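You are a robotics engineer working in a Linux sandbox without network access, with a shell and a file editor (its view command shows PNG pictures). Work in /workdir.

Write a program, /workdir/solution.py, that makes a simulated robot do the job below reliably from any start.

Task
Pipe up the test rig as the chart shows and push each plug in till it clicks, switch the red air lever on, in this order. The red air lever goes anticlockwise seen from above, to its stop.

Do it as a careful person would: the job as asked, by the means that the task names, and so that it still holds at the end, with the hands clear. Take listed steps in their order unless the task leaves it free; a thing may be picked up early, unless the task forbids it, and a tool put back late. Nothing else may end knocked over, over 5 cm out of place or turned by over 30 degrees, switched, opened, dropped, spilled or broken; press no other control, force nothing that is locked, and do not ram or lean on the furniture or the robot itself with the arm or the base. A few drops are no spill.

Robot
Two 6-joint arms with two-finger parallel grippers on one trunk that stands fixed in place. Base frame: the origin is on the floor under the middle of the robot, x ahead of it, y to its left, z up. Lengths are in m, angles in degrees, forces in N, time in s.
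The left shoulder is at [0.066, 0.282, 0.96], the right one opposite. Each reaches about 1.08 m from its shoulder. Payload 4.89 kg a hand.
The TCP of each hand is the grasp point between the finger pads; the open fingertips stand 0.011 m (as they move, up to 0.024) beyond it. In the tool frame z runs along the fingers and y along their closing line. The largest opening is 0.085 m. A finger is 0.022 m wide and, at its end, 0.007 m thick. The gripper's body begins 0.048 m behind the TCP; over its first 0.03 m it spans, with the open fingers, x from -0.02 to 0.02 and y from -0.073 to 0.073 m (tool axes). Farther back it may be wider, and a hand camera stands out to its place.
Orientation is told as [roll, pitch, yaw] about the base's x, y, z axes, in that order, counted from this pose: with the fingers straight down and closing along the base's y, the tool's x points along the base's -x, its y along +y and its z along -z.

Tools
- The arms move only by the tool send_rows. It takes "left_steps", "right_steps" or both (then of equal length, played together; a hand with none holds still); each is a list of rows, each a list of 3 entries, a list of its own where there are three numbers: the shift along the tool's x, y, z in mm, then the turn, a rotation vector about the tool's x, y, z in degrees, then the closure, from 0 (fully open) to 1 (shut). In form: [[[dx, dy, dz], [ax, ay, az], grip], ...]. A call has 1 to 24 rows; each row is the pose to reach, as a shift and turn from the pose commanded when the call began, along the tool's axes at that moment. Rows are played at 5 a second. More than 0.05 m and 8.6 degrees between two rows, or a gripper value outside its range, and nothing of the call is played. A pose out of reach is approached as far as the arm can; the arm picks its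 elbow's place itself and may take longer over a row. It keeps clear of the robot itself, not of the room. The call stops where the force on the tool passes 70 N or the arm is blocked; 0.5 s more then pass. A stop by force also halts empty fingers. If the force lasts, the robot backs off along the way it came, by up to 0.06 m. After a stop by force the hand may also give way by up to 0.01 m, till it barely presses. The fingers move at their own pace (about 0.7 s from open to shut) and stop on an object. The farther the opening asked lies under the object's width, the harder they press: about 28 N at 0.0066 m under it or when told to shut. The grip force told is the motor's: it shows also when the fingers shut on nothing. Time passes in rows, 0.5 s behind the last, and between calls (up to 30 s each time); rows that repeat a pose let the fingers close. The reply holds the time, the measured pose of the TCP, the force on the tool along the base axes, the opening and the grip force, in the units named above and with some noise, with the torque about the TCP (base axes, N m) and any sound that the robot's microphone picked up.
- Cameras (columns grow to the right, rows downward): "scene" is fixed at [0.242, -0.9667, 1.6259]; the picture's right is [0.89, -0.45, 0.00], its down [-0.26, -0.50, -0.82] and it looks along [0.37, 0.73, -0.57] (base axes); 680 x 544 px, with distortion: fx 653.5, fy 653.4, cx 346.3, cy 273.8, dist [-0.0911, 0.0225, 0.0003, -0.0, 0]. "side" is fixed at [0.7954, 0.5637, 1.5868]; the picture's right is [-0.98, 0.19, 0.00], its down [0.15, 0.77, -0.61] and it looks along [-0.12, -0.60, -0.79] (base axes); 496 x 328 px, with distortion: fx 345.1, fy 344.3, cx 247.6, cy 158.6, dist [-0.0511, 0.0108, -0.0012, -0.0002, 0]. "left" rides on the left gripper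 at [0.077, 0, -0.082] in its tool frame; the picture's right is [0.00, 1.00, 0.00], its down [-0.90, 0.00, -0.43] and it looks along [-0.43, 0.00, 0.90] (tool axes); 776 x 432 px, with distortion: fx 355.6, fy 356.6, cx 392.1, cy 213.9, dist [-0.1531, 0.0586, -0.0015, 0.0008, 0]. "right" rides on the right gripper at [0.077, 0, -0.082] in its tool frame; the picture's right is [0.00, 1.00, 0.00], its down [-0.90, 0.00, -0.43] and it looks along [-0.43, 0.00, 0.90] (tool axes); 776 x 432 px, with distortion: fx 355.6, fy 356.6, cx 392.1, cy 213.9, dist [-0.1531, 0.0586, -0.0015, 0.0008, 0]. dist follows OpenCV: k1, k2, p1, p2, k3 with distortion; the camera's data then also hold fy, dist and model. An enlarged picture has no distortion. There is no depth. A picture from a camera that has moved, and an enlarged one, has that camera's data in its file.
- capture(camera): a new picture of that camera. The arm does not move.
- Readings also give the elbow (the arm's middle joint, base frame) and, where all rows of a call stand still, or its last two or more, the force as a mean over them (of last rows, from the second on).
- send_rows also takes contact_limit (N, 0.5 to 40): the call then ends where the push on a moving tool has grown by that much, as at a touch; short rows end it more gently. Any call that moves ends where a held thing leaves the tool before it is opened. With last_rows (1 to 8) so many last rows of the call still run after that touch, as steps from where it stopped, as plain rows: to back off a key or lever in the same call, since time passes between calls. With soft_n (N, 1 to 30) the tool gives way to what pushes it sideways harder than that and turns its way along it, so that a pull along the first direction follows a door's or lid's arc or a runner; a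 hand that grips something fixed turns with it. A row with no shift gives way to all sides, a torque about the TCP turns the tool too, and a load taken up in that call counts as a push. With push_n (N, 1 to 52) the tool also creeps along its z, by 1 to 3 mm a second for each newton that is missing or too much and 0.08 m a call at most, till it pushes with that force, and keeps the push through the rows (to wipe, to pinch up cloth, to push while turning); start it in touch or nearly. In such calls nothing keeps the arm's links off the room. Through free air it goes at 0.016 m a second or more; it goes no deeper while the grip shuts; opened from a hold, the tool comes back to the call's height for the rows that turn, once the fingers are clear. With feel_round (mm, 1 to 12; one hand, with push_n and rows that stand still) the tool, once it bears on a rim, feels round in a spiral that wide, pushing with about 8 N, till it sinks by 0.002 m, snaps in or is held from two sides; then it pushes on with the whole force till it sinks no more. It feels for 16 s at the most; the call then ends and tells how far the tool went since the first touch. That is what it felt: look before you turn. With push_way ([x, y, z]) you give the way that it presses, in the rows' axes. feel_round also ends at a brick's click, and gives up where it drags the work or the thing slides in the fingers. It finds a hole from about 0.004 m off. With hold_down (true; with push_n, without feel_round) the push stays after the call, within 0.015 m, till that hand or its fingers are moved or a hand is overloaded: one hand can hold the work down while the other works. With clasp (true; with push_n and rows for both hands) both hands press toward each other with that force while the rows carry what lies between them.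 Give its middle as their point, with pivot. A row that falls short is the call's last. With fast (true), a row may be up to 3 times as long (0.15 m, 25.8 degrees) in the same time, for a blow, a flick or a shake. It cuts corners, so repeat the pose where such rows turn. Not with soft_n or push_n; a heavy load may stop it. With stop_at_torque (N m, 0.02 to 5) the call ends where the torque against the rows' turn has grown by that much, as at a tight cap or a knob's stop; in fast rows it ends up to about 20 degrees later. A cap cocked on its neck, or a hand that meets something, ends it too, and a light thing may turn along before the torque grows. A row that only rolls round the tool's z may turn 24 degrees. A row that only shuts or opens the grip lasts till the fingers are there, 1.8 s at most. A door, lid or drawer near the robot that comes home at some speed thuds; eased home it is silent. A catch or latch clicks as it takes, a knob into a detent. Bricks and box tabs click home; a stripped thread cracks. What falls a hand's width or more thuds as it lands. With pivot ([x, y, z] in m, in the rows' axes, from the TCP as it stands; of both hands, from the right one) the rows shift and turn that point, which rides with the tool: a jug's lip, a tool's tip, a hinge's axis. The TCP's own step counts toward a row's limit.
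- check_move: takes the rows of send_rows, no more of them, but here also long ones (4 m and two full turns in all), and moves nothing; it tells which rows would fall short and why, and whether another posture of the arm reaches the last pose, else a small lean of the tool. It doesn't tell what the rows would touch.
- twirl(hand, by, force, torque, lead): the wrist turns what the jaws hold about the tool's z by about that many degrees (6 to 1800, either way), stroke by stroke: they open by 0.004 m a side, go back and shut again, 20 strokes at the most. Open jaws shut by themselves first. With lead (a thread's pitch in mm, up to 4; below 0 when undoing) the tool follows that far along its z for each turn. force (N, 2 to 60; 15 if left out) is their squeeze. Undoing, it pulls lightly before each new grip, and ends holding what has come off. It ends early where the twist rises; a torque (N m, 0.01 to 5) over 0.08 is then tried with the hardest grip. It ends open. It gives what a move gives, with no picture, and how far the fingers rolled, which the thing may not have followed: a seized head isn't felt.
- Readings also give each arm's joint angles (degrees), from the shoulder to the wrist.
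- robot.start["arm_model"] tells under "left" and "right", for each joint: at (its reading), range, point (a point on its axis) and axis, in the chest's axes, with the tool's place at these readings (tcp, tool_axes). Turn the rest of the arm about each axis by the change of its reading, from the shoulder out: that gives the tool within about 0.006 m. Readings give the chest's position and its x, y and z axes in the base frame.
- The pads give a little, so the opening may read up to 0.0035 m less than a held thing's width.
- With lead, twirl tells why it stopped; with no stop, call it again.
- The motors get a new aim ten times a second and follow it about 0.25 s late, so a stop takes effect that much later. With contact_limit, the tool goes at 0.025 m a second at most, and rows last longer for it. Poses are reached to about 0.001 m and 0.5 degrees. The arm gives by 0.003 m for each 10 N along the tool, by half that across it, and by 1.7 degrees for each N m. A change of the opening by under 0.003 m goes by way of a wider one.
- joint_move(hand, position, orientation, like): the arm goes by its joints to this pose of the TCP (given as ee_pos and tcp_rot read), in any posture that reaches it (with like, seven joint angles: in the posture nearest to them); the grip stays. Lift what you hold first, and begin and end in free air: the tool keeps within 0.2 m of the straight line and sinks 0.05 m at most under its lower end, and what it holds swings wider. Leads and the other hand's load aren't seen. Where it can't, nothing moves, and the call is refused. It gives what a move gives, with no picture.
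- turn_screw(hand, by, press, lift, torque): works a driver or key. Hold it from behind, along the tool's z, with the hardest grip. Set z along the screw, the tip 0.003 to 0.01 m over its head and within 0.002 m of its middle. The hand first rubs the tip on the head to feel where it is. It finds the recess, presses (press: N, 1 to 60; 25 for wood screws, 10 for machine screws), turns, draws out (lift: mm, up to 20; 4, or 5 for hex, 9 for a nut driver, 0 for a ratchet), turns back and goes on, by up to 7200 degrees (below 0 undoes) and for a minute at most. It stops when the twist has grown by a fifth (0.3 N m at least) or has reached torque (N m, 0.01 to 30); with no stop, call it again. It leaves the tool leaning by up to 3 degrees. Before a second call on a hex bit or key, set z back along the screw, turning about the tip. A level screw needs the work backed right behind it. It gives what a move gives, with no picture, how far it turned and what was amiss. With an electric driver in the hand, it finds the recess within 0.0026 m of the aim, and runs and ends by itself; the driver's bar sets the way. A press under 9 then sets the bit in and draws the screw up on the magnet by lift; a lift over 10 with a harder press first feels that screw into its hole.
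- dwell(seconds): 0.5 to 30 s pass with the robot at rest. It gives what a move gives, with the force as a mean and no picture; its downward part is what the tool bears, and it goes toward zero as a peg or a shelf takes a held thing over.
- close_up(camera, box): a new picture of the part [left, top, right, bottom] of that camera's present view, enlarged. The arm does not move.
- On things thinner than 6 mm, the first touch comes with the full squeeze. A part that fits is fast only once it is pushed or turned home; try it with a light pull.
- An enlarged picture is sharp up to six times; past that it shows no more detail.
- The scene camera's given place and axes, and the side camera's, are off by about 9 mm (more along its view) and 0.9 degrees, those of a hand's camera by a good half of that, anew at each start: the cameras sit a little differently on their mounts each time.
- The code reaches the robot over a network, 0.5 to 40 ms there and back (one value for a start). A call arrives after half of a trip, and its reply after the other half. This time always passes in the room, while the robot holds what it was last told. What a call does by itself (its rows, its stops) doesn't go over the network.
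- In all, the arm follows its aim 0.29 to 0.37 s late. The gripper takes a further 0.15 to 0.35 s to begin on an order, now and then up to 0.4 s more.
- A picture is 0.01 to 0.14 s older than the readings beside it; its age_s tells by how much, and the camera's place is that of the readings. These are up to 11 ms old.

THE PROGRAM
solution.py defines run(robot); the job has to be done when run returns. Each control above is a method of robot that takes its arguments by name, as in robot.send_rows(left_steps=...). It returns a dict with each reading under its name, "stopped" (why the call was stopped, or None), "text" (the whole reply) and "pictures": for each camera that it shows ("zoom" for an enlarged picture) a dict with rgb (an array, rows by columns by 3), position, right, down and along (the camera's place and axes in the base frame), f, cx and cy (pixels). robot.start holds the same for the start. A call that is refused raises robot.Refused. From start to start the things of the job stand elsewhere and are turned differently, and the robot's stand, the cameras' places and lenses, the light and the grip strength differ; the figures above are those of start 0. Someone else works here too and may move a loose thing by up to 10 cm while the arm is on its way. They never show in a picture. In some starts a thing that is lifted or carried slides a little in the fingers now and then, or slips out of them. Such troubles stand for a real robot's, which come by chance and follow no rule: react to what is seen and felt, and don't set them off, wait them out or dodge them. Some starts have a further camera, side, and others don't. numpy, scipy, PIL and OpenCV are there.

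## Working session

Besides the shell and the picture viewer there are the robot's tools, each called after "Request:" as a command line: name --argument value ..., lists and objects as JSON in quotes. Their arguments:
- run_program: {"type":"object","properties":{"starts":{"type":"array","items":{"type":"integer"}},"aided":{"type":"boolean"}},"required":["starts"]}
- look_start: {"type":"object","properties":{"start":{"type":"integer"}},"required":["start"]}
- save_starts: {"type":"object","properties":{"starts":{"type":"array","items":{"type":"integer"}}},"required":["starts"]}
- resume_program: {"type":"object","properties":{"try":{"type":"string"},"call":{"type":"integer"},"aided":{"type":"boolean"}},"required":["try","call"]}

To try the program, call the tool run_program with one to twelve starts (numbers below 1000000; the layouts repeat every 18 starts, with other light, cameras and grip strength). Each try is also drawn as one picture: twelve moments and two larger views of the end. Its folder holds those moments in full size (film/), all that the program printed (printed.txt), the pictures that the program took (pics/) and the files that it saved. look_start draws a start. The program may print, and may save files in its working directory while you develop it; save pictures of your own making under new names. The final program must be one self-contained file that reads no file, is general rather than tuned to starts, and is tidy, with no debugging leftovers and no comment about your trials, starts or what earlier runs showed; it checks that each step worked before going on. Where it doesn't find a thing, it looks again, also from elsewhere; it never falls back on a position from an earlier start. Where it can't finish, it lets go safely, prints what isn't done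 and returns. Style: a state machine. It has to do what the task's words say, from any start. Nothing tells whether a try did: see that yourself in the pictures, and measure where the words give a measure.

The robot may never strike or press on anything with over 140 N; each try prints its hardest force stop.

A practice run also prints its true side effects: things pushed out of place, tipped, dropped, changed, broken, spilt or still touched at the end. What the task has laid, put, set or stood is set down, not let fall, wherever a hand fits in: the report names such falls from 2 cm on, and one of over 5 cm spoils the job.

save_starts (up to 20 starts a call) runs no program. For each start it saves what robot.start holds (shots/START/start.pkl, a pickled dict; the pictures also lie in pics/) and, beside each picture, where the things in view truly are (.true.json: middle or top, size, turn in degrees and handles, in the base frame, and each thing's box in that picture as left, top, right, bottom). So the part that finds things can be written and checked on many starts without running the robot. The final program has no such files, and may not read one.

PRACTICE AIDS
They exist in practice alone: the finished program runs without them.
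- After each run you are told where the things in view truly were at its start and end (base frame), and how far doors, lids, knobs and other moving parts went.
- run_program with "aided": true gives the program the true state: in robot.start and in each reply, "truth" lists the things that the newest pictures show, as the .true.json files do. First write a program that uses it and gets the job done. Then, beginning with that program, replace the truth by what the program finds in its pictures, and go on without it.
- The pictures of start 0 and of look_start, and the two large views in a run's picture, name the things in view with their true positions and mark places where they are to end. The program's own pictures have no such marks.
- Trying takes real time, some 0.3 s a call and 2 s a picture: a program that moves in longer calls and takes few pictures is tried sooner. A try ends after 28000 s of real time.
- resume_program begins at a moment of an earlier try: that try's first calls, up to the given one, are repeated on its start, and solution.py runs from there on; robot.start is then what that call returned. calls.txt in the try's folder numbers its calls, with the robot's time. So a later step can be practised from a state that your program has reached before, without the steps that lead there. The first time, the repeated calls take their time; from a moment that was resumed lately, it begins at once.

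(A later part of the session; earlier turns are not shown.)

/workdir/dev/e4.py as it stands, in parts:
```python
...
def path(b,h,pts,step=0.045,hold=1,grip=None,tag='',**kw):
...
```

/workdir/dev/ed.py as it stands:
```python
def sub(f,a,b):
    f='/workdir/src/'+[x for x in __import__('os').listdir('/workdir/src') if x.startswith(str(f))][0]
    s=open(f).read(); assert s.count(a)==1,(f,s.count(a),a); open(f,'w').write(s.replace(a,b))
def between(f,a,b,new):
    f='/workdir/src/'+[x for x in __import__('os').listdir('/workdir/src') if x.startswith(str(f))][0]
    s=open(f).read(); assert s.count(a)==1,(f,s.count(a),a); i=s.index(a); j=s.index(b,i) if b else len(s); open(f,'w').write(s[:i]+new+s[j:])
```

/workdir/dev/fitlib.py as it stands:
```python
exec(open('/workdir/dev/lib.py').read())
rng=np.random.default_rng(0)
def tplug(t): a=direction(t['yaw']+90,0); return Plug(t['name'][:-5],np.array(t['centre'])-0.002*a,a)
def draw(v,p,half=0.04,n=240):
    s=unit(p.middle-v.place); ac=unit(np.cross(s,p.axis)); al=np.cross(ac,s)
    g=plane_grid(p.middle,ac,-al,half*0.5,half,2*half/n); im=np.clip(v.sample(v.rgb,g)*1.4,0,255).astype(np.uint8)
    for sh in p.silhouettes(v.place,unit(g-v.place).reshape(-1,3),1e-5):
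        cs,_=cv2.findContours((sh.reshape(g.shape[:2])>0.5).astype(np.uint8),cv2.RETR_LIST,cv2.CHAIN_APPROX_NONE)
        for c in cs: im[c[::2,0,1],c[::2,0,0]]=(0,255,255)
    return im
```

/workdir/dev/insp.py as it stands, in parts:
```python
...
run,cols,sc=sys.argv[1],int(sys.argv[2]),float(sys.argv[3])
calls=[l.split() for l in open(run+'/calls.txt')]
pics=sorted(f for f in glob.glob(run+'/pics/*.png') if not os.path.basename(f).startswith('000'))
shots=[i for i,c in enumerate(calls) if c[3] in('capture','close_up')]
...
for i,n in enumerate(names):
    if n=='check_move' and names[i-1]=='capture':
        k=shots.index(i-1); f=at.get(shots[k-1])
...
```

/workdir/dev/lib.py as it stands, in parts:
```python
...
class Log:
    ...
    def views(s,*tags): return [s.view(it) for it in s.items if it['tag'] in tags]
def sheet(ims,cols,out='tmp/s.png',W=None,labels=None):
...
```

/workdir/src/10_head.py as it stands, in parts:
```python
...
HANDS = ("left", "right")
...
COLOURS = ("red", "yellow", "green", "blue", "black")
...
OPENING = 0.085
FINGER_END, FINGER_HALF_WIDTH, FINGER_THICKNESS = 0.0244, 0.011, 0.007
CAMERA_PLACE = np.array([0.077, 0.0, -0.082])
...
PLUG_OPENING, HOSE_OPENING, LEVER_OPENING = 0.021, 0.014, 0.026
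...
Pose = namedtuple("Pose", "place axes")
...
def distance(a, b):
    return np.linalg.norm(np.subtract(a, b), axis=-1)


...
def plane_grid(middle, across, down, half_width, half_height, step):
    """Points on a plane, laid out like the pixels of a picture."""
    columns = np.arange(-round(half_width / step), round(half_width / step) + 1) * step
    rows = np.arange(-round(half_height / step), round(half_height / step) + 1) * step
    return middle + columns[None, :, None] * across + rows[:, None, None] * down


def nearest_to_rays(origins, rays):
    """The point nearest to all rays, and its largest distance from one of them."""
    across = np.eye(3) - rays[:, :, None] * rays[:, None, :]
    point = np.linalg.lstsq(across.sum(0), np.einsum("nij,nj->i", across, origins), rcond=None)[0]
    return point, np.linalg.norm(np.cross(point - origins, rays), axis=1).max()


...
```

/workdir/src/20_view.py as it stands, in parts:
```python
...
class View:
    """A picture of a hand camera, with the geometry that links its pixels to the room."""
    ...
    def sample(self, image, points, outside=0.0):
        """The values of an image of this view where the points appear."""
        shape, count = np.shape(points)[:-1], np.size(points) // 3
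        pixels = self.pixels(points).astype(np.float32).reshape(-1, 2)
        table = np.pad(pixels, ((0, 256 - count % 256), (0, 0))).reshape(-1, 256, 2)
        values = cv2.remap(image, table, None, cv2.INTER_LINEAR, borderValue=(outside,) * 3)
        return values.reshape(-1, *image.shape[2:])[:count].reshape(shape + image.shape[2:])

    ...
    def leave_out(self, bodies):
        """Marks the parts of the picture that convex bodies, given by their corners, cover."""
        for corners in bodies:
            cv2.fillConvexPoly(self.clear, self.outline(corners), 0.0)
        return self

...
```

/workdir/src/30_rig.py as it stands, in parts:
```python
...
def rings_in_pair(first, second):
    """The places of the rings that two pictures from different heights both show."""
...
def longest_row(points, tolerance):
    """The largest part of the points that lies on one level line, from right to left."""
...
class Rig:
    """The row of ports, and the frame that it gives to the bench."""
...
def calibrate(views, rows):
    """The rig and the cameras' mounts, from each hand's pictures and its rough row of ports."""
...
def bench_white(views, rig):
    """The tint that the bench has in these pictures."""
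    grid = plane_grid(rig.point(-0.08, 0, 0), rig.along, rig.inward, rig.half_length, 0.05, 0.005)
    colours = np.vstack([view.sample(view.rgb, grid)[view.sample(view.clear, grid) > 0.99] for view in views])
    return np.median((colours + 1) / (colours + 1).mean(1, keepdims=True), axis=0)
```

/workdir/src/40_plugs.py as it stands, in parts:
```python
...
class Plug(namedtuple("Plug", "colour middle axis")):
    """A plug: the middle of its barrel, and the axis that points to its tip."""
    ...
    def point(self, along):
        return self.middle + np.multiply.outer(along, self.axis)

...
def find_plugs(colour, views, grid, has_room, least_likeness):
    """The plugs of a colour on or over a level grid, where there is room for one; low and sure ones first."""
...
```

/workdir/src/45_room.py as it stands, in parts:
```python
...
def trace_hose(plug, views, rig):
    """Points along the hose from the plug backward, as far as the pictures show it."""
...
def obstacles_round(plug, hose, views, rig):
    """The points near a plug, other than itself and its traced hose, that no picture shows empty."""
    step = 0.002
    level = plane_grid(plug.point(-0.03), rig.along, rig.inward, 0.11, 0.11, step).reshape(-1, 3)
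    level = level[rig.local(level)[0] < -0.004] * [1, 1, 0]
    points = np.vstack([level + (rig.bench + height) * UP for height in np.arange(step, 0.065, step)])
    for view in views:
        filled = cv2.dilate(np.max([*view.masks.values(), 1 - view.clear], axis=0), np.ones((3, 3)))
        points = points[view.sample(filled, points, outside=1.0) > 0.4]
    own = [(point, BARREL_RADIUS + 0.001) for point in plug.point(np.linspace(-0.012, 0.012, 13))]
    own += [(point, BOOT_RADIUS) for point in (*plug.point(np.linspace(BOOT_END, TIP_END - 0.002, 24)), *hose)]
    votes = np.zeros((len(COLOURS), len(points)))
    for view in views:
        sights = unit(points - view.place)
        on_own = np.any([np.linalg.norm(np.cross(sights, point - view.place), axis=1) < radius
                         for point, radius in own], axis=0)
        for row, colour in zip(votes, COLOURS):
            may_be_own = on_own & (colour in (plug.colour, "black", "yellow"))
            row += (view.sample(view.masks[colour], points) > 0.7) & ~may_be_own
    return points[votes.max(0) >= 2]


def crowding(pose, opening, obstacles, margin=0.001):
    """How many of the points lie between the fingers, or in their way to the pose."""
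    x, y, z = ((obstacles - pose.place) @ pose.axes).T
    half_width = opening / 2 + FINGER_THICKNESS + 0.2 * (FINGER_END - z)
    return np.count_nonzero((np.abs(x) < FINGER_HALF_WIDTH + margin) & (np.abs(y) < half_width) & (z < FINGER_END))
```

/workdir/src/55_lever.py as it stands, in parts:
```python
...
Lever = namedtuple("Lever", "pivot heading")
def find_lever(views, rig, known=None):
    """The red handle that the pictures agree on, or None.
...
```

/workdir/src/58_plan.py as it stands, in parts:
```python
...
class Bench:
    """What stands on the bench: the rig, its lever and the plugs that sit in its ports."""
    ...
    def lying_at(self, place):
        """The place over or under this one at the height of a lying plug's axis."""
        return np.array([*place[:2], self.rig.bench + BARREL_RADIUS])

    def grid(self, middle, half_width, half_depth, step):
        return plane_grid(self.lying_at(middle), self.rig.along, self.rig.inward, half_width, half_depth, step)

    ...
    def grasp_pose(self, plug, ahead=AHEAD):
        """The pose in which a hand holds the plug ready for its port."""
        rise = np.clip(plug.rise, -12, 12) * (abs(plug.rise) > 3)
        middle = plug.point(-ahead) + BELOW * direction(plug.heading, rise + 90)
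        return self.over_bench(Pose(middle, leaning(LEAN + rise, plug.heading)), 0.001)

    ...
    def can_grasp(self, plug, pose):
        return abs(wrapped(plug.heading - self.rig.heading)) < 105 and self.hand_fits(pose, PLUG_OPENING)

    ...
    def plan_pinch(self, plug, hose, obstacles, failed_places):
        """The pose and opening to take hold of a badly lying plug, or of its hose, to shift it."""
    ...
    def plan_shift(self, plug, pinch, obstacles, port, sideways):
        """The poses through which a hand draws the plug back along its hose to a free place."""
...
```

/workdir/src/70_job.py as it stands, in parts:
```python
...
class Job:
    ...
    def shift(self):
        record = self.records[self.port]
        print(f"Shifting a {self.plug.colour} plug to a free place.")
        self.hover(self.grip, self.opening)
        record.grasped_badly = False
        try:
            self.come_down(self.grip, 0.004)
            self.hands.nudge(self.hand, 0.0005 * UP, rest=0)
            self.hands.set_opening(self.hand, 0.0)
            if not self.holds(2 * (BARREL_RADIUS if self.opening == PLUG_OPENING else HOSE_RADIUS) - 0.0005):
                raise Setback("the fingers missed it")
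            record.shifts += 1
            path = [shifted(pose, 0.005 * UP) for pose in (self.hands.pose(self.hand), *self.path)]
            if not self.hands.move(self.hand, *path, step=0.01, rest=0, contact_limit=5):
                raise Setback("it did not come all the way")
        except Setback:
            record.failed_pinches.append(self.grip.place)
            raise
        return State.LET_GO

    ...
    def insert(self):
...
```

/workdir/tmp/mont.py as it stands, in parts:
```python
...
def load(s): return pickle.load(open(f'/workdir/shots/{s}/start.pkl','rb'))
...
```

View /workdir/tmp/s.png

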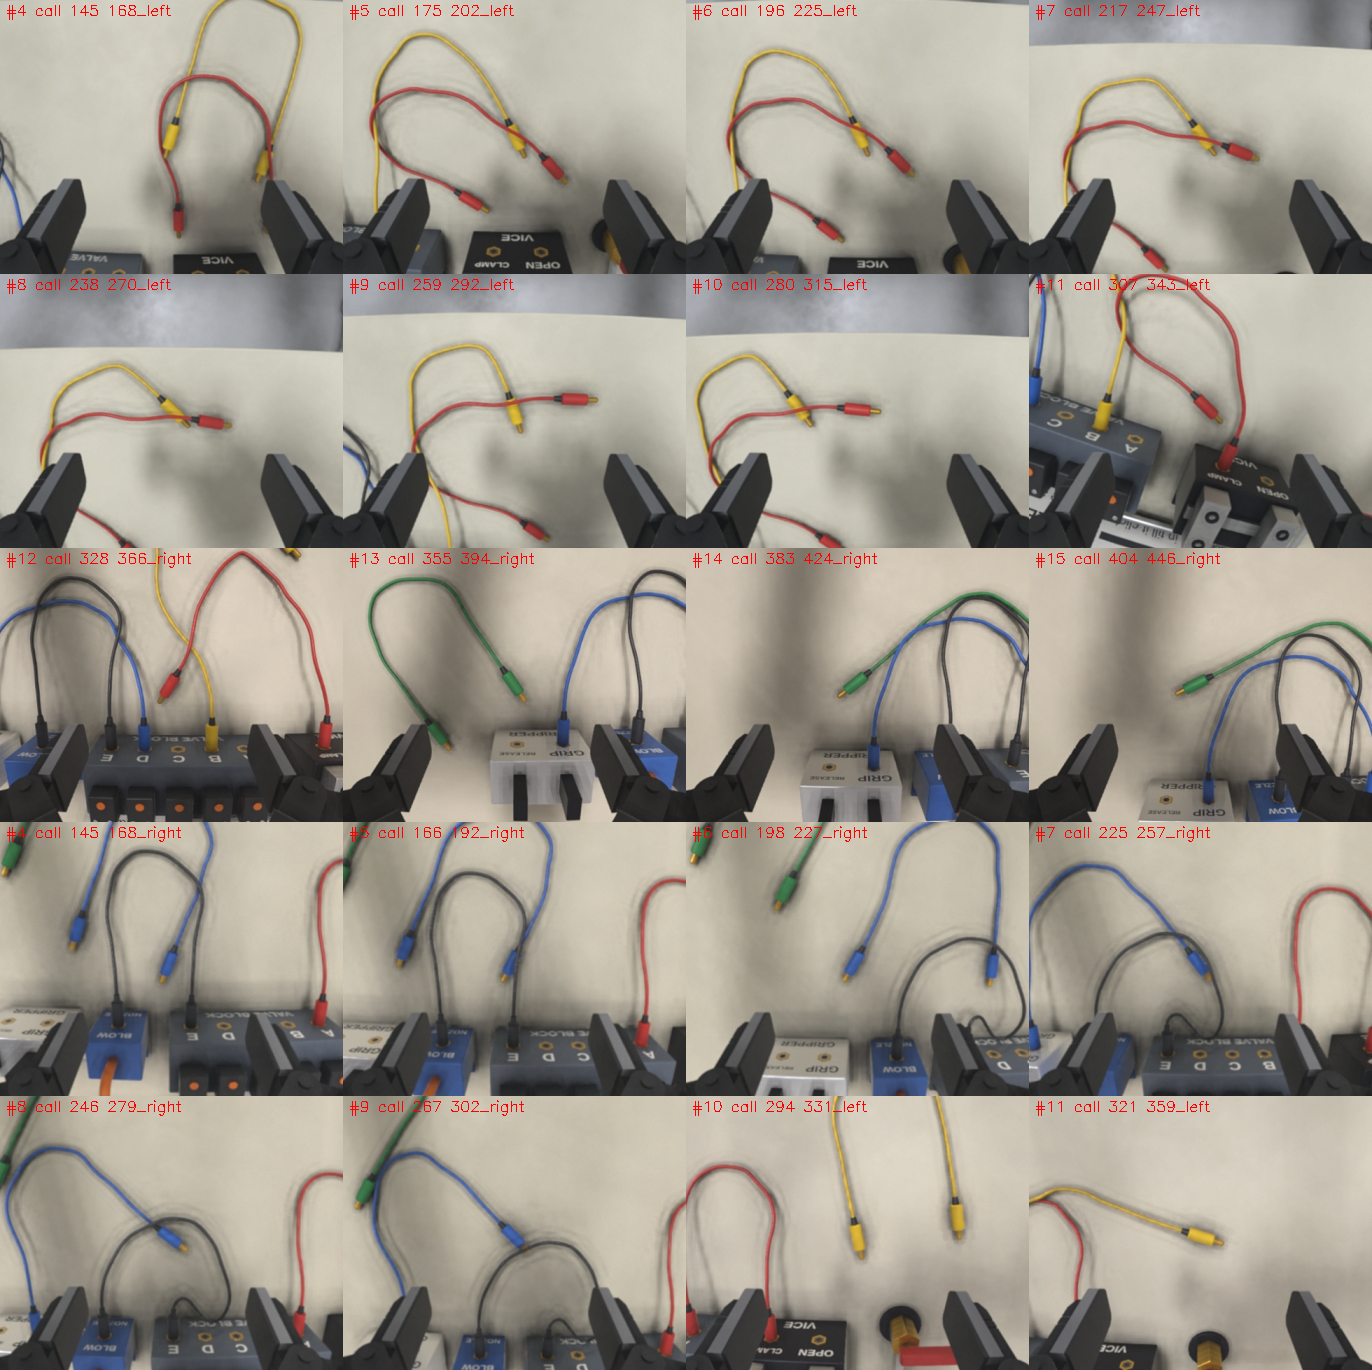

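```bash
cd /workdir && cat dev/tail.py; echo ------; cat dev/inject.py; echo ------; cat dev/plans.py; echo -----; cat dev/states.py; echo ----; cat dev/calls.py; echo; cat dev/base.py; ls runs
```

```text
def run(robot):
    R = Logged(robot); job = Job(R); t0 = time.time(); G = globals()
    def spy(owner, name, keep=lambda a, r: r):
        f = owner[name] if isinstance(owner, dict) else getattr(owner, name)
        def g(*a, **k):
            r = f(*a, **k); R.notes.append((len(R.log), name, plain(keep(a, r)))); return r
        owner.__setitem__(name, g) if isinstance(owner, dict) else setattr(owner, name, g)
    def plain(x):
        if isinstance(x, dict): return {k: plain(v) for k, v in x.items()}
        return [plain(y) for y in x] if isinstance(x, (list, tuple)) else x
    for n in ('find_plugs', 'find_lever', 'trace_hose', 'plug_at_seat'): spy(G, n)
    spy(G, 'obstacles_round', lambda a, r: r.astype(np.float32)); spy(Job, 'check_hold', lambda a, r: a[0].hold)
    step = job.step
    def logged_step(state):
        R.tag = state.name
        R.notes.append((len(R.log), 'state', plain((state.name, job.hand, job.port, job.plug, job.grip, job.path, job.opening))))
        try: return step(state)
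        except Setback as e: R.notes.append((len(R.log), 'setback', str(e))); raise
    job.step = logged_step
    try: dev_setup(job); job.run()
    except Exception: traceback.print_exc()
    finally:
        R.save(mounts=job.hands.mounts, ports=job.rig.ports if job.rig else None, white=job.hands.whites, lever=plain(job.bench.lever) if job.bench else None)
        print('real', round(time.time() - t0), 'sim', job.hands.readings['t'])
def dev_setup(job): pass
------
def dev_setup(job):
    done=set(); H=job.hands
    def once(k):
        if len(job.bench.seated)==k and k not in done: done.add(k); print('INJECT',k); return True
    bp=job.before_port; off=[np.zeros(3)]
    job.before_port=lambda gap,lift=0.0: shifted(bp(gap,lift),off[0])
    ch=job.check_hold; n=[0]
    def check_hold():
        ch(); n[0]+=1; off[0]=np.zeros(3)
        if H.robot.tag=='INSERT':
            if once(0): off[0]=np.array([0,0.003,0])
            if once(1): off[0]=np.array([0,-0.001,0.003])
            if once(2): off[0]=np.array([0,0.005,-0.005])
            if once(4): H.set_opening(job.hand,0.021); H.set_opening(job.hand,0.0)
    job.check_hold=check_hold
    ph=job.push_home
    def push_home(travel):
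        if once(3): H.set_opening(job.hand,0.021); raise Setback('injected: left half in')
        ph(travel)
    job.push_home=push_home
    rel=job.release
    def release():
        if H.robot.tag=='INSERT' and once(6):
            H.nudge(job.hand,-0.04*job.rig.inward,step=0.004,contact_limit=40); print('pulled',H.readings['text'][-400:], H.sounds)
            H.nudge(job.hand,-0.03*UP,step=0.01,contact_limit=5)
        rel()
    job.release=release
    g=job.grasp
    def grasp():
        if once(7): d=np.array([-0.02,0.04,0]); job.plug=job.plug._replace(middle=job.plug.middle+d); job.grip=shifted(job.grip,d)
        return g()
    job.grasp=grasp
    mv=H.move; lv=[0]
    def move(hand,*poses,**o):
        if H.robot.tag=='SWITCH_ON' and len(poses)==18 and lv[0]==0: lv[0]=1; print('INJECT lever'); return mv(hand,*poses[:8],**o)
        if lv[0]==1 and len(poses)>18: lv[0]=2; return False
        return mv(hand,*poses,**o)
    H.move=move
------
# plans.py run:index ... : top views of the inspection before that log index, with the planned grip
__name__='x'
exec(open('/workdir/dev/roomlib.py').read())
for arg in sys.argv[1:]:
    run,i=arg.split(':'); i=int(i); L=Log(run); N=L.d['notes']
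    st=[n for n in N if n[1]=='state' and n[0]==i][-1][2]; p=Plug(*st[3]); grip=Pose(*st[4])
    hose=[n for n in N if n[1]=='trace_hose' and n[0]<=i][-1][2]; obs=[n for n in N if n[1]=='obstacles_round' and n[0]<=i][-1][2]
    it=[it for it in L.items if it['tag']=='INSPECT' and it['i']<i][-2]; v=L.view(it)
    b=Bench(L.rig,Lever(*L.d['lever'][:len(Lever._fields)])); n=crowding(b.grasp_pose(p),PLUG_OPENING,obs)
    im=topdraw(v,p,hose,obs[::3],grip,half=0.09,n=420)
    if st[0]=='SHIFT':
        ax=unit(p.axis*[1,1,0]); lf=np.cross(UP,ax); c=p.point(-0.02); s=0.18/420; P=np.array([grip.place]+[q[0] for q in st[5]])
        cv2.polylines(im,[np.c_[210-(P-c)@lf/s,210-(P-c)@ax/s].round().astype(np.int32)],False,(0,0,0),2)
    ims.append(im); labs.append(f'{run[4:]} {i} {st[0]} n={n}')
sheet(ims,4,labels=labs)
-----
exec(open('/workdir/dev/lib.py').read())
L=Log(sys.argv[1]); a,b=int(sys.argv[2]),int(sys.argv[3])
for i,k,v in L.d['notes']:
    if not a<=i<=b: continue
    if k=='state' and v[0] not in ('CHOOSE','CARRY','LET_GO','INSERT'): print(i,v[:3],v[3] and (v[3][0],np.round(v[3][1],3),round(heading_of(v[3][2]))))
    if k=='setback': print(i,'   !',v)
----
exec(open('/workdir/dev/lib.py').read())
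run=sys.argv[1]; a,b=int(sys.argv[2]),int(sys.argv[3]); L=Log(run)
notes={}
for n in L.d['notes']: notes.setdefault(n[0],[]).append(n)
hand='right'
for i,(tag,kw,rep) in enumerate(L.log):
    for n in notes.get(i,[]):
        if n[1]=='state':
            hand=n[2][1]
            if a<=i<=b: print('--',n[2][:3], n[2][3] and (n[2][3][0],np.round(n[2][3][1],4),round(heading_of(n[2][3][2]))))
        elif a<=i<=b and n[1]=='setback': print('-- SETBACK',n[2])
    if not a<=i<=b: continue
    if hand+'_ee_pos' not in rep or 'send_rows' not in tag: print(i,tag); continue
    hs=[h for h in HANDS if h+'_steps' in kw]; h=hs[0] if len(hs)==1 else hand
    opt={k:v for k,v in kw.items() if 'steps' not in k and k!='push_way'}
    extra={k:v for k,v in rep.items() if not k.startswith(('left','right','chest')) and k not in('t','text','pictures','truth','stopped')}
    print(i,tag[:6],h[0],len(kw[h+'_steps']),opt,'t%.0f'%rep['t'],rep[h+'_ee_pos'],rep[h+'_tcp_rot'],'F',rep.get(h+'_mean force',rep[h+'_contact_force']),'w',rep[h+'_gripper_width'],(rep['stopped'] or '')[:150],extra or '')

import pickle, time
import numpy as np, cv2
from scipy.spatial.transform import Rotation as Rot
R0 = np.diag([-1., 1., -1.])
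def rpy(r=0, p=0, y=0): return Rot.from_euler('xyz', [r, p, y], degrees=True).as_matrix() @ R0
class Bot:
    def __init__(s, robot):
        s.r = robot; s.last = robot.start; s.grip = {'left': 0., 'right': 0.}; s.log = []
    def pose(s, h):
        return np.array(s.last[h + '_ee_pos']), rpy(*s.last[h + '_tcp_rot'])
    def note(s, rep, tag=''):
        s.last = rep; s.log.append((tag, rep)); return rep
    def rows(s, h, pts, step=0.045, turn=8.0):
        p0, Q0 = s.pose(h); rows = []; p, Q = p0, Q0
        for p1, Q1 in pts:
            rv = Rot.from_matrix(Q.T @ Q1).as_rotvec()
            n = max(1, int(np.ceil(max(np.linalg.norm(p1 - p) / step, np.degrees(np.linalg.norm(rv)) / turn))))
            for i in range(1, n + 1):
                pi = p + (p1 - p) * i / n; Qi = Q @ Rot.from_rotvec(rv * i / n).as_matrix()
                rows.append([(Q0.T @ (pi - p0) * 1000).tolist(), Rot.from_matrix(Q0.T @ Qi).as_rotvec(degrees=True).tolist(), s.grip[h]])
            p, Q = np.array(p1), Q1
        return rows
    def go(s, h, p, Q=None, grip=None, step=0.045, hold=0, tag='', show=True, **kw):
        if Q is None: Q = s.pose(h)[1]
        if grip is not None: s.grip[h] = grip
        rows = s.rows(h, [(np.array(p, float), Q)], step)
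        rows += [rows[-1]] * hold
        t = time.time()
        rep = s.note(s.r.send_rows(**{h + '_steps': rows}, **kw), tag)
        if show: s.show(h, tag, p)
        return rep
    def show(s, h, tag='', p=None):
        rep = s.last
        print(tag, 't', rep['t'], 'pos', rep[h + '_ee_pos'], 'err', None if p is None else np.round((np.array(rep[h + '_ee_pos']) - p) * 1000, 1), rep[h + '_tcp_rot'], 'F', rep[h + '_contact_force'], 'w', rep[h + '_gripper_width'], rep[h + '_gripper_force'], 'stop', rep['stopped'], list(rep.get('pictures', {})), {k: v for k, v in rep.items() if not k.startswith(('left_', 'right_', 'chest')) and "joints" not in k and k not in ('t', 'text', 'stopped', 'pictures', 'truth')})
    def cap(s, c, tag=''):
        rep = s.r.capture(camera=c); s.log.append((tag, rep)); return rep['pictures'][c]
    def zoom(s, c, box, tag=''):
        rep = s.r.close_up(camera=c, box=[int(v) for v in box]); s.log.append((tag, rep)); return rep['pictures']['zoom']
    def save(s): pickle.dump(s.log, open('log.pkl', 'wb'))
def project(pic, P):
    P = np.atleast_2d(P) - pic['position']
    R = np.array([pic['right'], pic['down'], pic['along']])
    c = P @ R.T
    K = np.array([[pic['f'], 0, pic['cx']], [0, pic.get('fy', pic['f']), pic['cy']], [0, 0, 1.]])
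    return cv2.projectPoints(c, np.zeros(3), np.zeros(3), K, np.array(pic.get('dist', np.zeros(5)), float))[0][:, 0]
def rays(pic,uv):
    K=np.array([[pic['f'],0,pic['cx']],[0,pic.get('fy',pic['f']),pic['cy']],[0,0,1.]])
    n=cv2.undistortPointsIter(np.array(uv,float).reshape(-1,1,2),K,np.array(pic.get('dist',np.zeros(5)),float),None,None,(3,50,1e-10))[:,0]
    d=np.c_[n,np.ones(len(n))]@np.array([pic['right'],pic['down'],pic['along']])
    return d/np.linalg.norm(d,axis=1)[:,None]
def zoom_at(b,c,pic,P,half,tag=''):
    u=project(pic,P)[0]; H,W=pic['rgb'].shape[:2]
    hw,hh=half,half*H/W
    x=np.clip(u[0],hw,W-hw); y=np.clip(u[1],hh,H-hh)
    return b.zoom(c,[x-hw,y-hh,x+hw,y+hh],tag)
CAM=np.array([0.077,0,-0.082]); ALONG=np.array([-0.4317,0,0.902])
def look_pose(T,dist,tilt,yaw,roll=0):
    Q=rpy(roll,-tilt,yaw); return np.array(T)-Q@(ALONG*dist+CAM),Q
def both(b,tl,tr,hold=1,tag=''):
    L=b.rows('left',[tl]); R=b.rows('right',[tr]); n=max(len(L),len(R))+hold
    L+=[L[-1]]*(n-len(L)); R+=[R[-1]]*(n-len(R))
    b.note(b.r.send_rows(left_steps=L,right_steps=R),tag); b.show('left',tag,tl[0]); b.show('right',tag,tr[0])
002_start0
003_start0
004_start1
004_start15
004_start2
004_start29
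004_start48
004_start8
005_start0
005_start1
005_start12
005_start2
005_start3
005_start9
006_start10
006_start11
006_start13
006_start14
006_start15
006_start16
006_start17
006_start4
006_start5
006_start6
006_start7
006_start8
007_start0
007_start10
007_start4
008_start19
008_start20
008_start21
008_start23
008_start24
008_start25
008_start26
008_start27
008_start31
008_start33
008_start34
008_start35
009_start22
009_start28
009_start30
009_start32
009_start36
009_start37
009_start38
009_start39
009_start41
009_start42
009_start45
009_start47
010_start32
010_start39
010_start42
010_start43
011_start100
011_start101
011_start102
011_start103
011_start104
011_start105
011_start106
011_start107
011_start108
011_start109
011_start110
011_start111
012_start112
012_start113
012_start114
012_start115
012_start116
012_start117
012_start118
012_start127
012_start128
012_start131
012_start135
012_start146
```

```bash
cd /workdir && cat runs/012_start128/pics/073_right.json; echo; cat dev/roomlib.py | head -60; sed -n 1,40p dev/lib.py; nproc
```

```text
{"position": [0.6816, -0.0718, 1.0096], "right": [0.0019, 1.0, -0.0006], "down": [0.977, -0.0017, 0.2132], "along": [0.2132, -0.001, -0.977], "f": 355.6, "cx": 392.1, "cy": 213.9, "fy": 356.6, "dist": [-0.1531, 0.0586, -0.0015, 0.0008, 0], "model": "radial", "age_s": 0.027}
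exec(open('/workdir/dev/fitlib.py').read())
ims=[];labs=[];N=[]
def topdraw(v,p,hose,obs,pose=None,half=0.06,n=260):
    ax=unit(p.axis*[1,1,0]); lf=np.cross(UP,ax); c=p.point(-0.02); st=2*half/n
    g=plane_grid(c,-lf,-ax,half,half,st); im=np.clip(v.sample(v.rgb,g)*1.4,0,255).astype(np.uint8)
    def px(P): return np.c_[n/2-(P-c)@lf/st,n/2-(P-c)@ax/st].round().astype(int)
    for P,q in zip(obs,px(obs)):
        h=np.clip((P[2]-0.74)/0.05,0,1); cv2.circle(im,tuple(q),1,(int(255*h),int(255*(1-h)),255),-1)
    for q in px(hose): cv2.circle(im,tuple(q),2,(255,255,255),-1)
    if pose is not None: cv2.polylines(im,[px(np.array([pose.place+pose.axes@[x,y,FINGER_END] for x,y in((-.011,-.017),(.011,-.017),(.011,.017),(-.011,.017))]))],True,(255,128,0))
    return im
if __name__=='__main__':
  for run in R6[int(sys.argv[1])::2]:
    L=Log(run); rig=L.rig; its=[it for it in L.items if it['tag'] in('over','top','hover','closed')]
    for o1,o2,a,b,c in zip(*(its[k:] for k in range(5))):
        if (a['tag'],b['tag'],c['tag'])!=('top','hover','closed'): continue
        vs=[L.view(x) for x in (a,b,o1,o2)]; tcp=np.array(c['read'][c['hand']+'_ee_pos'])
        t=min([t for t in b['truth'] if 'plug' in t['name']],key=lambda t:distance(t['centre'],tcp)); T=tplug(t)
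        p=fitted(T,vs); t0=time.time(); hose=trace_hose(p,vs,rig); t1=time.time(); obs=obstacles_round(p,hose,vs,rig)
        pose=Pose(p.point(-0.008)+0.0212*UP,leaning(20,p.heading)); n=crowding(pose,0.02,obs); N.append(n)
        if n>0 or len(hose)<12: ims.append(topdraw(vs[0],p,hose,obs,pose)); labs.append(f"{run[9:]} {c['i']} n={n} h={len(hose)}")
  print(N,t1-t0,time.time()-t1); sheet(ims[:28],7,out='tmp/s%s.png'%sys.argv[1],labels=labs)
import pickle, glob, sys, os, time
os.chdir('/workdir')
for _f in sorted(glob.glob('src/*.py')): exec(compile(open(_f).read(), _f, 'exec'))
def dec(p):
    p=dict(p)
    if isinstance(p['rgb'],bytes): p['rgb']=cv2.imdecode(np.frombuffer(p['rgb'],np.uint8),1)
    return p
class Log:
    def __init__(s,run):
        s.d=pickle.load(open(f'runs/{run}/log.pkl','rb')); s.log=s.d['log']; s.mounts=s.d['mounts']
        s.rig=Rig(s.d['ports']) if s.d.get('ports') is not None else None
        s.items=[]; last=s.log[0][2]
        for i,(tag,kw,rep) in enumerate(s.log):
            if 'left_ee_pos' in rep: last=rep
            if i and rep.get('pictures'):
                for c,p in rep['pictures'].items():
                    s.items.append(dict(i=i,tag=tag.split(':')[0],zoom=c=='zoom',hand=kw.get('camera',c),pic=p,read=last,truth=rep.get('truth')))
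        s.white=s.d.get('white') or {h:np.ones(3) for h in HANDS}
        if not s.d.get('white'):
            vs=s.views('cal'); s.white={h:bench_white([v for v in vs if v.hand==h],s.rig) for h in HANDS}
    def view(s,it):
        h=it['hand']; r=it['read']
        v=View(dec(it['pic']),h,Pose(np.array(r[h+'_ee_pos']),tool_axes(*r[h+'_tcp_rot'])),r[h+'_gripper_width'],s.mounts[h],s.white[h]); v.truth=it['truth']; v.tag=it['tag']; v.i=it['i']; return v
    def views(s,*tags): return [s.view(it) for it in s.items if it['tag'] in tags]
def sheet(ims,cols,out='tmp/s.png',W=None,labels=None):
    ims=[np.clip(np.asarray(i),0,255).astype(np.uint8) for i in ims]
    ims=[np.dstack([i]*3) if i.ndim==2 else i for i in ims]
    if W: ims=[cv2.resize(i,None,fx=W/i.shape[1],fy=W/i.shape[1],interpolation=cv2.INTER_AREA) for i in ims]
    w=max(i.shape[1] for i in ims)+2; h=max(i.shape[0] for i in ims)+2
    S=np.zeros((h*((len(ims)+cols-1)//cols),w*cols,3),np.uint8)
    for k,i in enumerate(ims):
        S[k//cols*h:k//cols*h+i.shape[0],k%cols*w:k%cols*w+i.shape[1]]=i
        if labels: cv2.putText(S,str(labels[k]),(k%cols*w+4,k//cols*h+14),0,0.45,(255,0,255),1)
    cv2.imwrite(out,S[...,::-1])
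R6=['006_start%d'%k for k in (4,5,6,7,8,10,11,13,14,15,16,17)]
2
```

```bash
cd /workdir && cp -r src dev/src_a && python - <<'E'
import sys; sys.path.insert(0,'dev')
from ed import *
sub(45,'''"""The points near a plug, other than itself and its traced hose, that no picture shows empty."""''',
'''"""For each colour, the points near a plug, other than itself and its traced hose, that no picture shows empty."""''')
sub(45,"    return points[votes.max(0) >= 2]\n","    return {colour: points[(votes.max(0) >= 2) & (votes.argmax(0) == row)] for row, colour in enumerate(COLOURS)}\n")
E
cat > dev/offline.py <<'E'
exec(open('/workdir/dev/lib.py').read())
import json,re
class Off:
    """a run of the final build, rebuilt from its pictures"""
    def __init__(s,run):
        s.run=run; d='runs/'+run; s.calls=[l.split() for l in open(d+'/calls.txt')]; s.names=[c[3] for c in s.calls]
        s.pics=sorted(f for f in glob.glob(d+'/pics/*.png') if not os.path.basename(f).startswith('000'))
        s.shots=[i for i,n in enumerate(s.names) if n in('capture','close_up')]
        s.mounts={h:np.zeros(6) for h in HANDS}; s.whites={h:np.ones(3) for h in HANDS}
        c='tmp/cal_'+run+'.pkl'
        if not os.path.exists(c):
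            vs=[s.view(k) for k in range(14)]; views={h:[v for v in vs if v.hand==h] for h in HANDS}
            rows={h:longest_row(rings_in_pair(*views[h][:2]),0.006) for h in HANDS}
            rig,mounts=calibrate(views,rows); lever=find_lever(views['left'],rig) or find_lever(views['right'],rig)
            pickle.dump((rig.ports,mounts,{h:bench_white(views[h],rig) for h in HANDS},tuple(lever)),open(c,'wb'))
        ports,s.mounts,s.whites,lever=pickle.load(open(c,'rb')); s.rig=Rig(ports); s.lever=Lever(*lever)
    def view(s,k):
        f=s.pics[k]; p=json.load(open(f[:-3]+'json')); p['rgb']=cv2.imread(f)[...,::-1]; h=f[:-4].split('_')[-1]
        C=np.array([p['right'],p['down'],p['along']]).T; M=np.array([[0,1,0],[-0.902,0,-0.432],[-0.432,0,0.902]]).T
        A=Rotation.from_matrix(C@M.T).as_matrix(); tool=Pose(np.array(p['position'])-A@CAMERA_PLACE,A)
        return View(p,h,tool,OPENING,s.mounts[h],s.whites[h])
    def cases(s):
        ev=[l for l in open('runs/'+s.run+'/printed.txt') if re.match('A \\w+ plug clicked|Shifting|Could not (take|bring|push)',l)]
        seated={}; out=[]; at=[i for i,n in enumerate(s.names) if n=='check_move' and s.names[i-1]=='capture']
        if len(ev)!=len(at): print(s.run,'events',len(ev),'looks',len(at))
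        for i,e in zip(at,ev):
            k=s.shots.index(i-1); out.append(dict(run=s.run,call=i+1,ks=[k-2,k-1,k],event=e.strip(),seated=dict(seated)))
            m=re.match('A (\\w+) plug clicked into port (\\d)',e)
            if m: seated[int(m[2])]=m[1]
        return out
LINKS={'red':[7,8],'yellow':[6,9],'green':[0,5],'blue':[1,4],'black':[2,3]}
if __name__=='__main__':
    runs=sorted(r for r in os.listdir('runs') if r[:3] in sys.argv[1].split(','))[int(sys.argv[2])::2]; res=[]
    for run in runs:
        O=Off(run)
        for c in O.cases():
            if not c['event'].startswith('Shifting'): continue
            b=Bench(O.rig,O.lever); b.seated=c['seated']; vs=[O.view(k).leave_out(b.lever_parts) for k in c['ks']]
            T=nearest_to_rays(np.array([v.told.place for v in vs]),np.array([v.told.axes[:,2] for v in vs]))[0]
            col=c['event'].split()[2]; near=find_plugs(col,vs,b.grid(T,0.05,0.05,0.001),b.has_room,0.25)
            if not near: print('none',c); continue
            p=min(near,key=lambda p:distance(p.middle,T)); hose=trace_hose(p,vs,O.rig); th=obstacles_round(p,hose,vs,O.rig)
            free=[q for q in LINKS[col] if q not in b.seated]
            c.update(plug=tuple(p),hose=hose,things=th,port=min(free,key=lambda q:distance(O.rig.ports[q],p.middle))); res.append(c)
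    pickle.dump(res,open('tmp/cases_%s_%s.pkl'%(sys.argv[1],sys.argv[2]),'wb')); print(len(res))
E
(OMP_NUM_THREADS=1 python dev/offline.py 011,012 0 & OMP_NUM_THREADS=1 python dev/offline.py 011,012 1; wait)
```

```text
19
33
```

```bash
cd /workdir && cat > dev/showcases.py <<'E'
__name__='x'
exec(open('/workdir/dev/offline.py').read())
cases=sorted(sum((pickle.load(open(f,'rb')) for f in glob.glob('tmp/cases_011,012_*.pkl')),[]),key=lambda c:(c['run'],c['call']))
sel=eval('np.r_[%s]'%sys.argv[1]); ims=[];labs=[]; offs={}
for n in sel:
    if n>=len(cases): break
    c=cases[n]; O=offs.setdefault(c['run'],None) or Off(c['run']); offs[c['run']]=O
    b=Bench(O.rig,O.lever); b.seated=c['seated']; p=Plug(*c['plug']); obs=np.vstack(list(c['things'].values())); v=O.view(c['ks'][1])
    half,N=0.11,300; cen=b.lying_at(p.point(-0.02)); st=2*half/N
    g=plane_grid(cen,O.rig.along,O.rig.inward,half,half,st); im=v.sample(v.rgb,g); im=np.clip(im*200/np.percentile(im,80),0,255).astype(np.uint8)
    px=lambda P:np.c_[N/2+(np.atleast_2d(P)-cen)@O.rig.along/st,N/2+(np.atleast_2d(P)-cen)@O.rig.inward/st].round().astype(np.int32)
    t0=time.time()
    try:
        grip,op=b.plan_pinch(p,c['hose'],obs,[]); path=b.plan_shift(p,grip,obs,c['port'],False)
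        for sgn in (1,-1): cv2.polylines(im,[px(np.array([grip.place+grip.axes@[x,sgn*y,FINGER_END] for x,y in((-.011,op/2),(.011,op/2),(.011,op/2+.007),(-.011,op/2+.007))]))],True,(255,100,0),2)
        cv2.polylines(im,[px(np.array([grip.place]+[q.place for q in path]))],False,(255,0,255),1)
        T=path[-1].axes@grip.axes.T; cv2.arrowedLine(im,*map(tuple,px(path[-1].place+(p.point(np.array([-0.02,0.026]))-grip.place)@T.T).tolist()),(0,255,255),2)
        cp=crowding(grip,op+0.004,obs)
    except Setback as e: cp=str(e)[:9]
    gp=b.grasp_pose(p); ims.append(im)
    labs.append(f"{n} s{c['run'][9:]} n{crowding(gp,PLUG_OPENING,obs)} {'' if b.can_grasp(p,gp) else 'X'} r{p.rise:.0f} p{cp} {time.time()-t0:.1f}s")
sheet(ims,int(sys.argv[2]),labels=labs)
E
python dev/showcases.py 0:52 7 && python -c "
import cv2; im=cv2.imread('tmp/s.png'); print(im.shape); cv2.imwrite('tmp/s1.png',im[:302*4]); cv2.imwrite('tmp/s2.png',im[302*4:])"
```

```text
(2424, 2121, 3)
```

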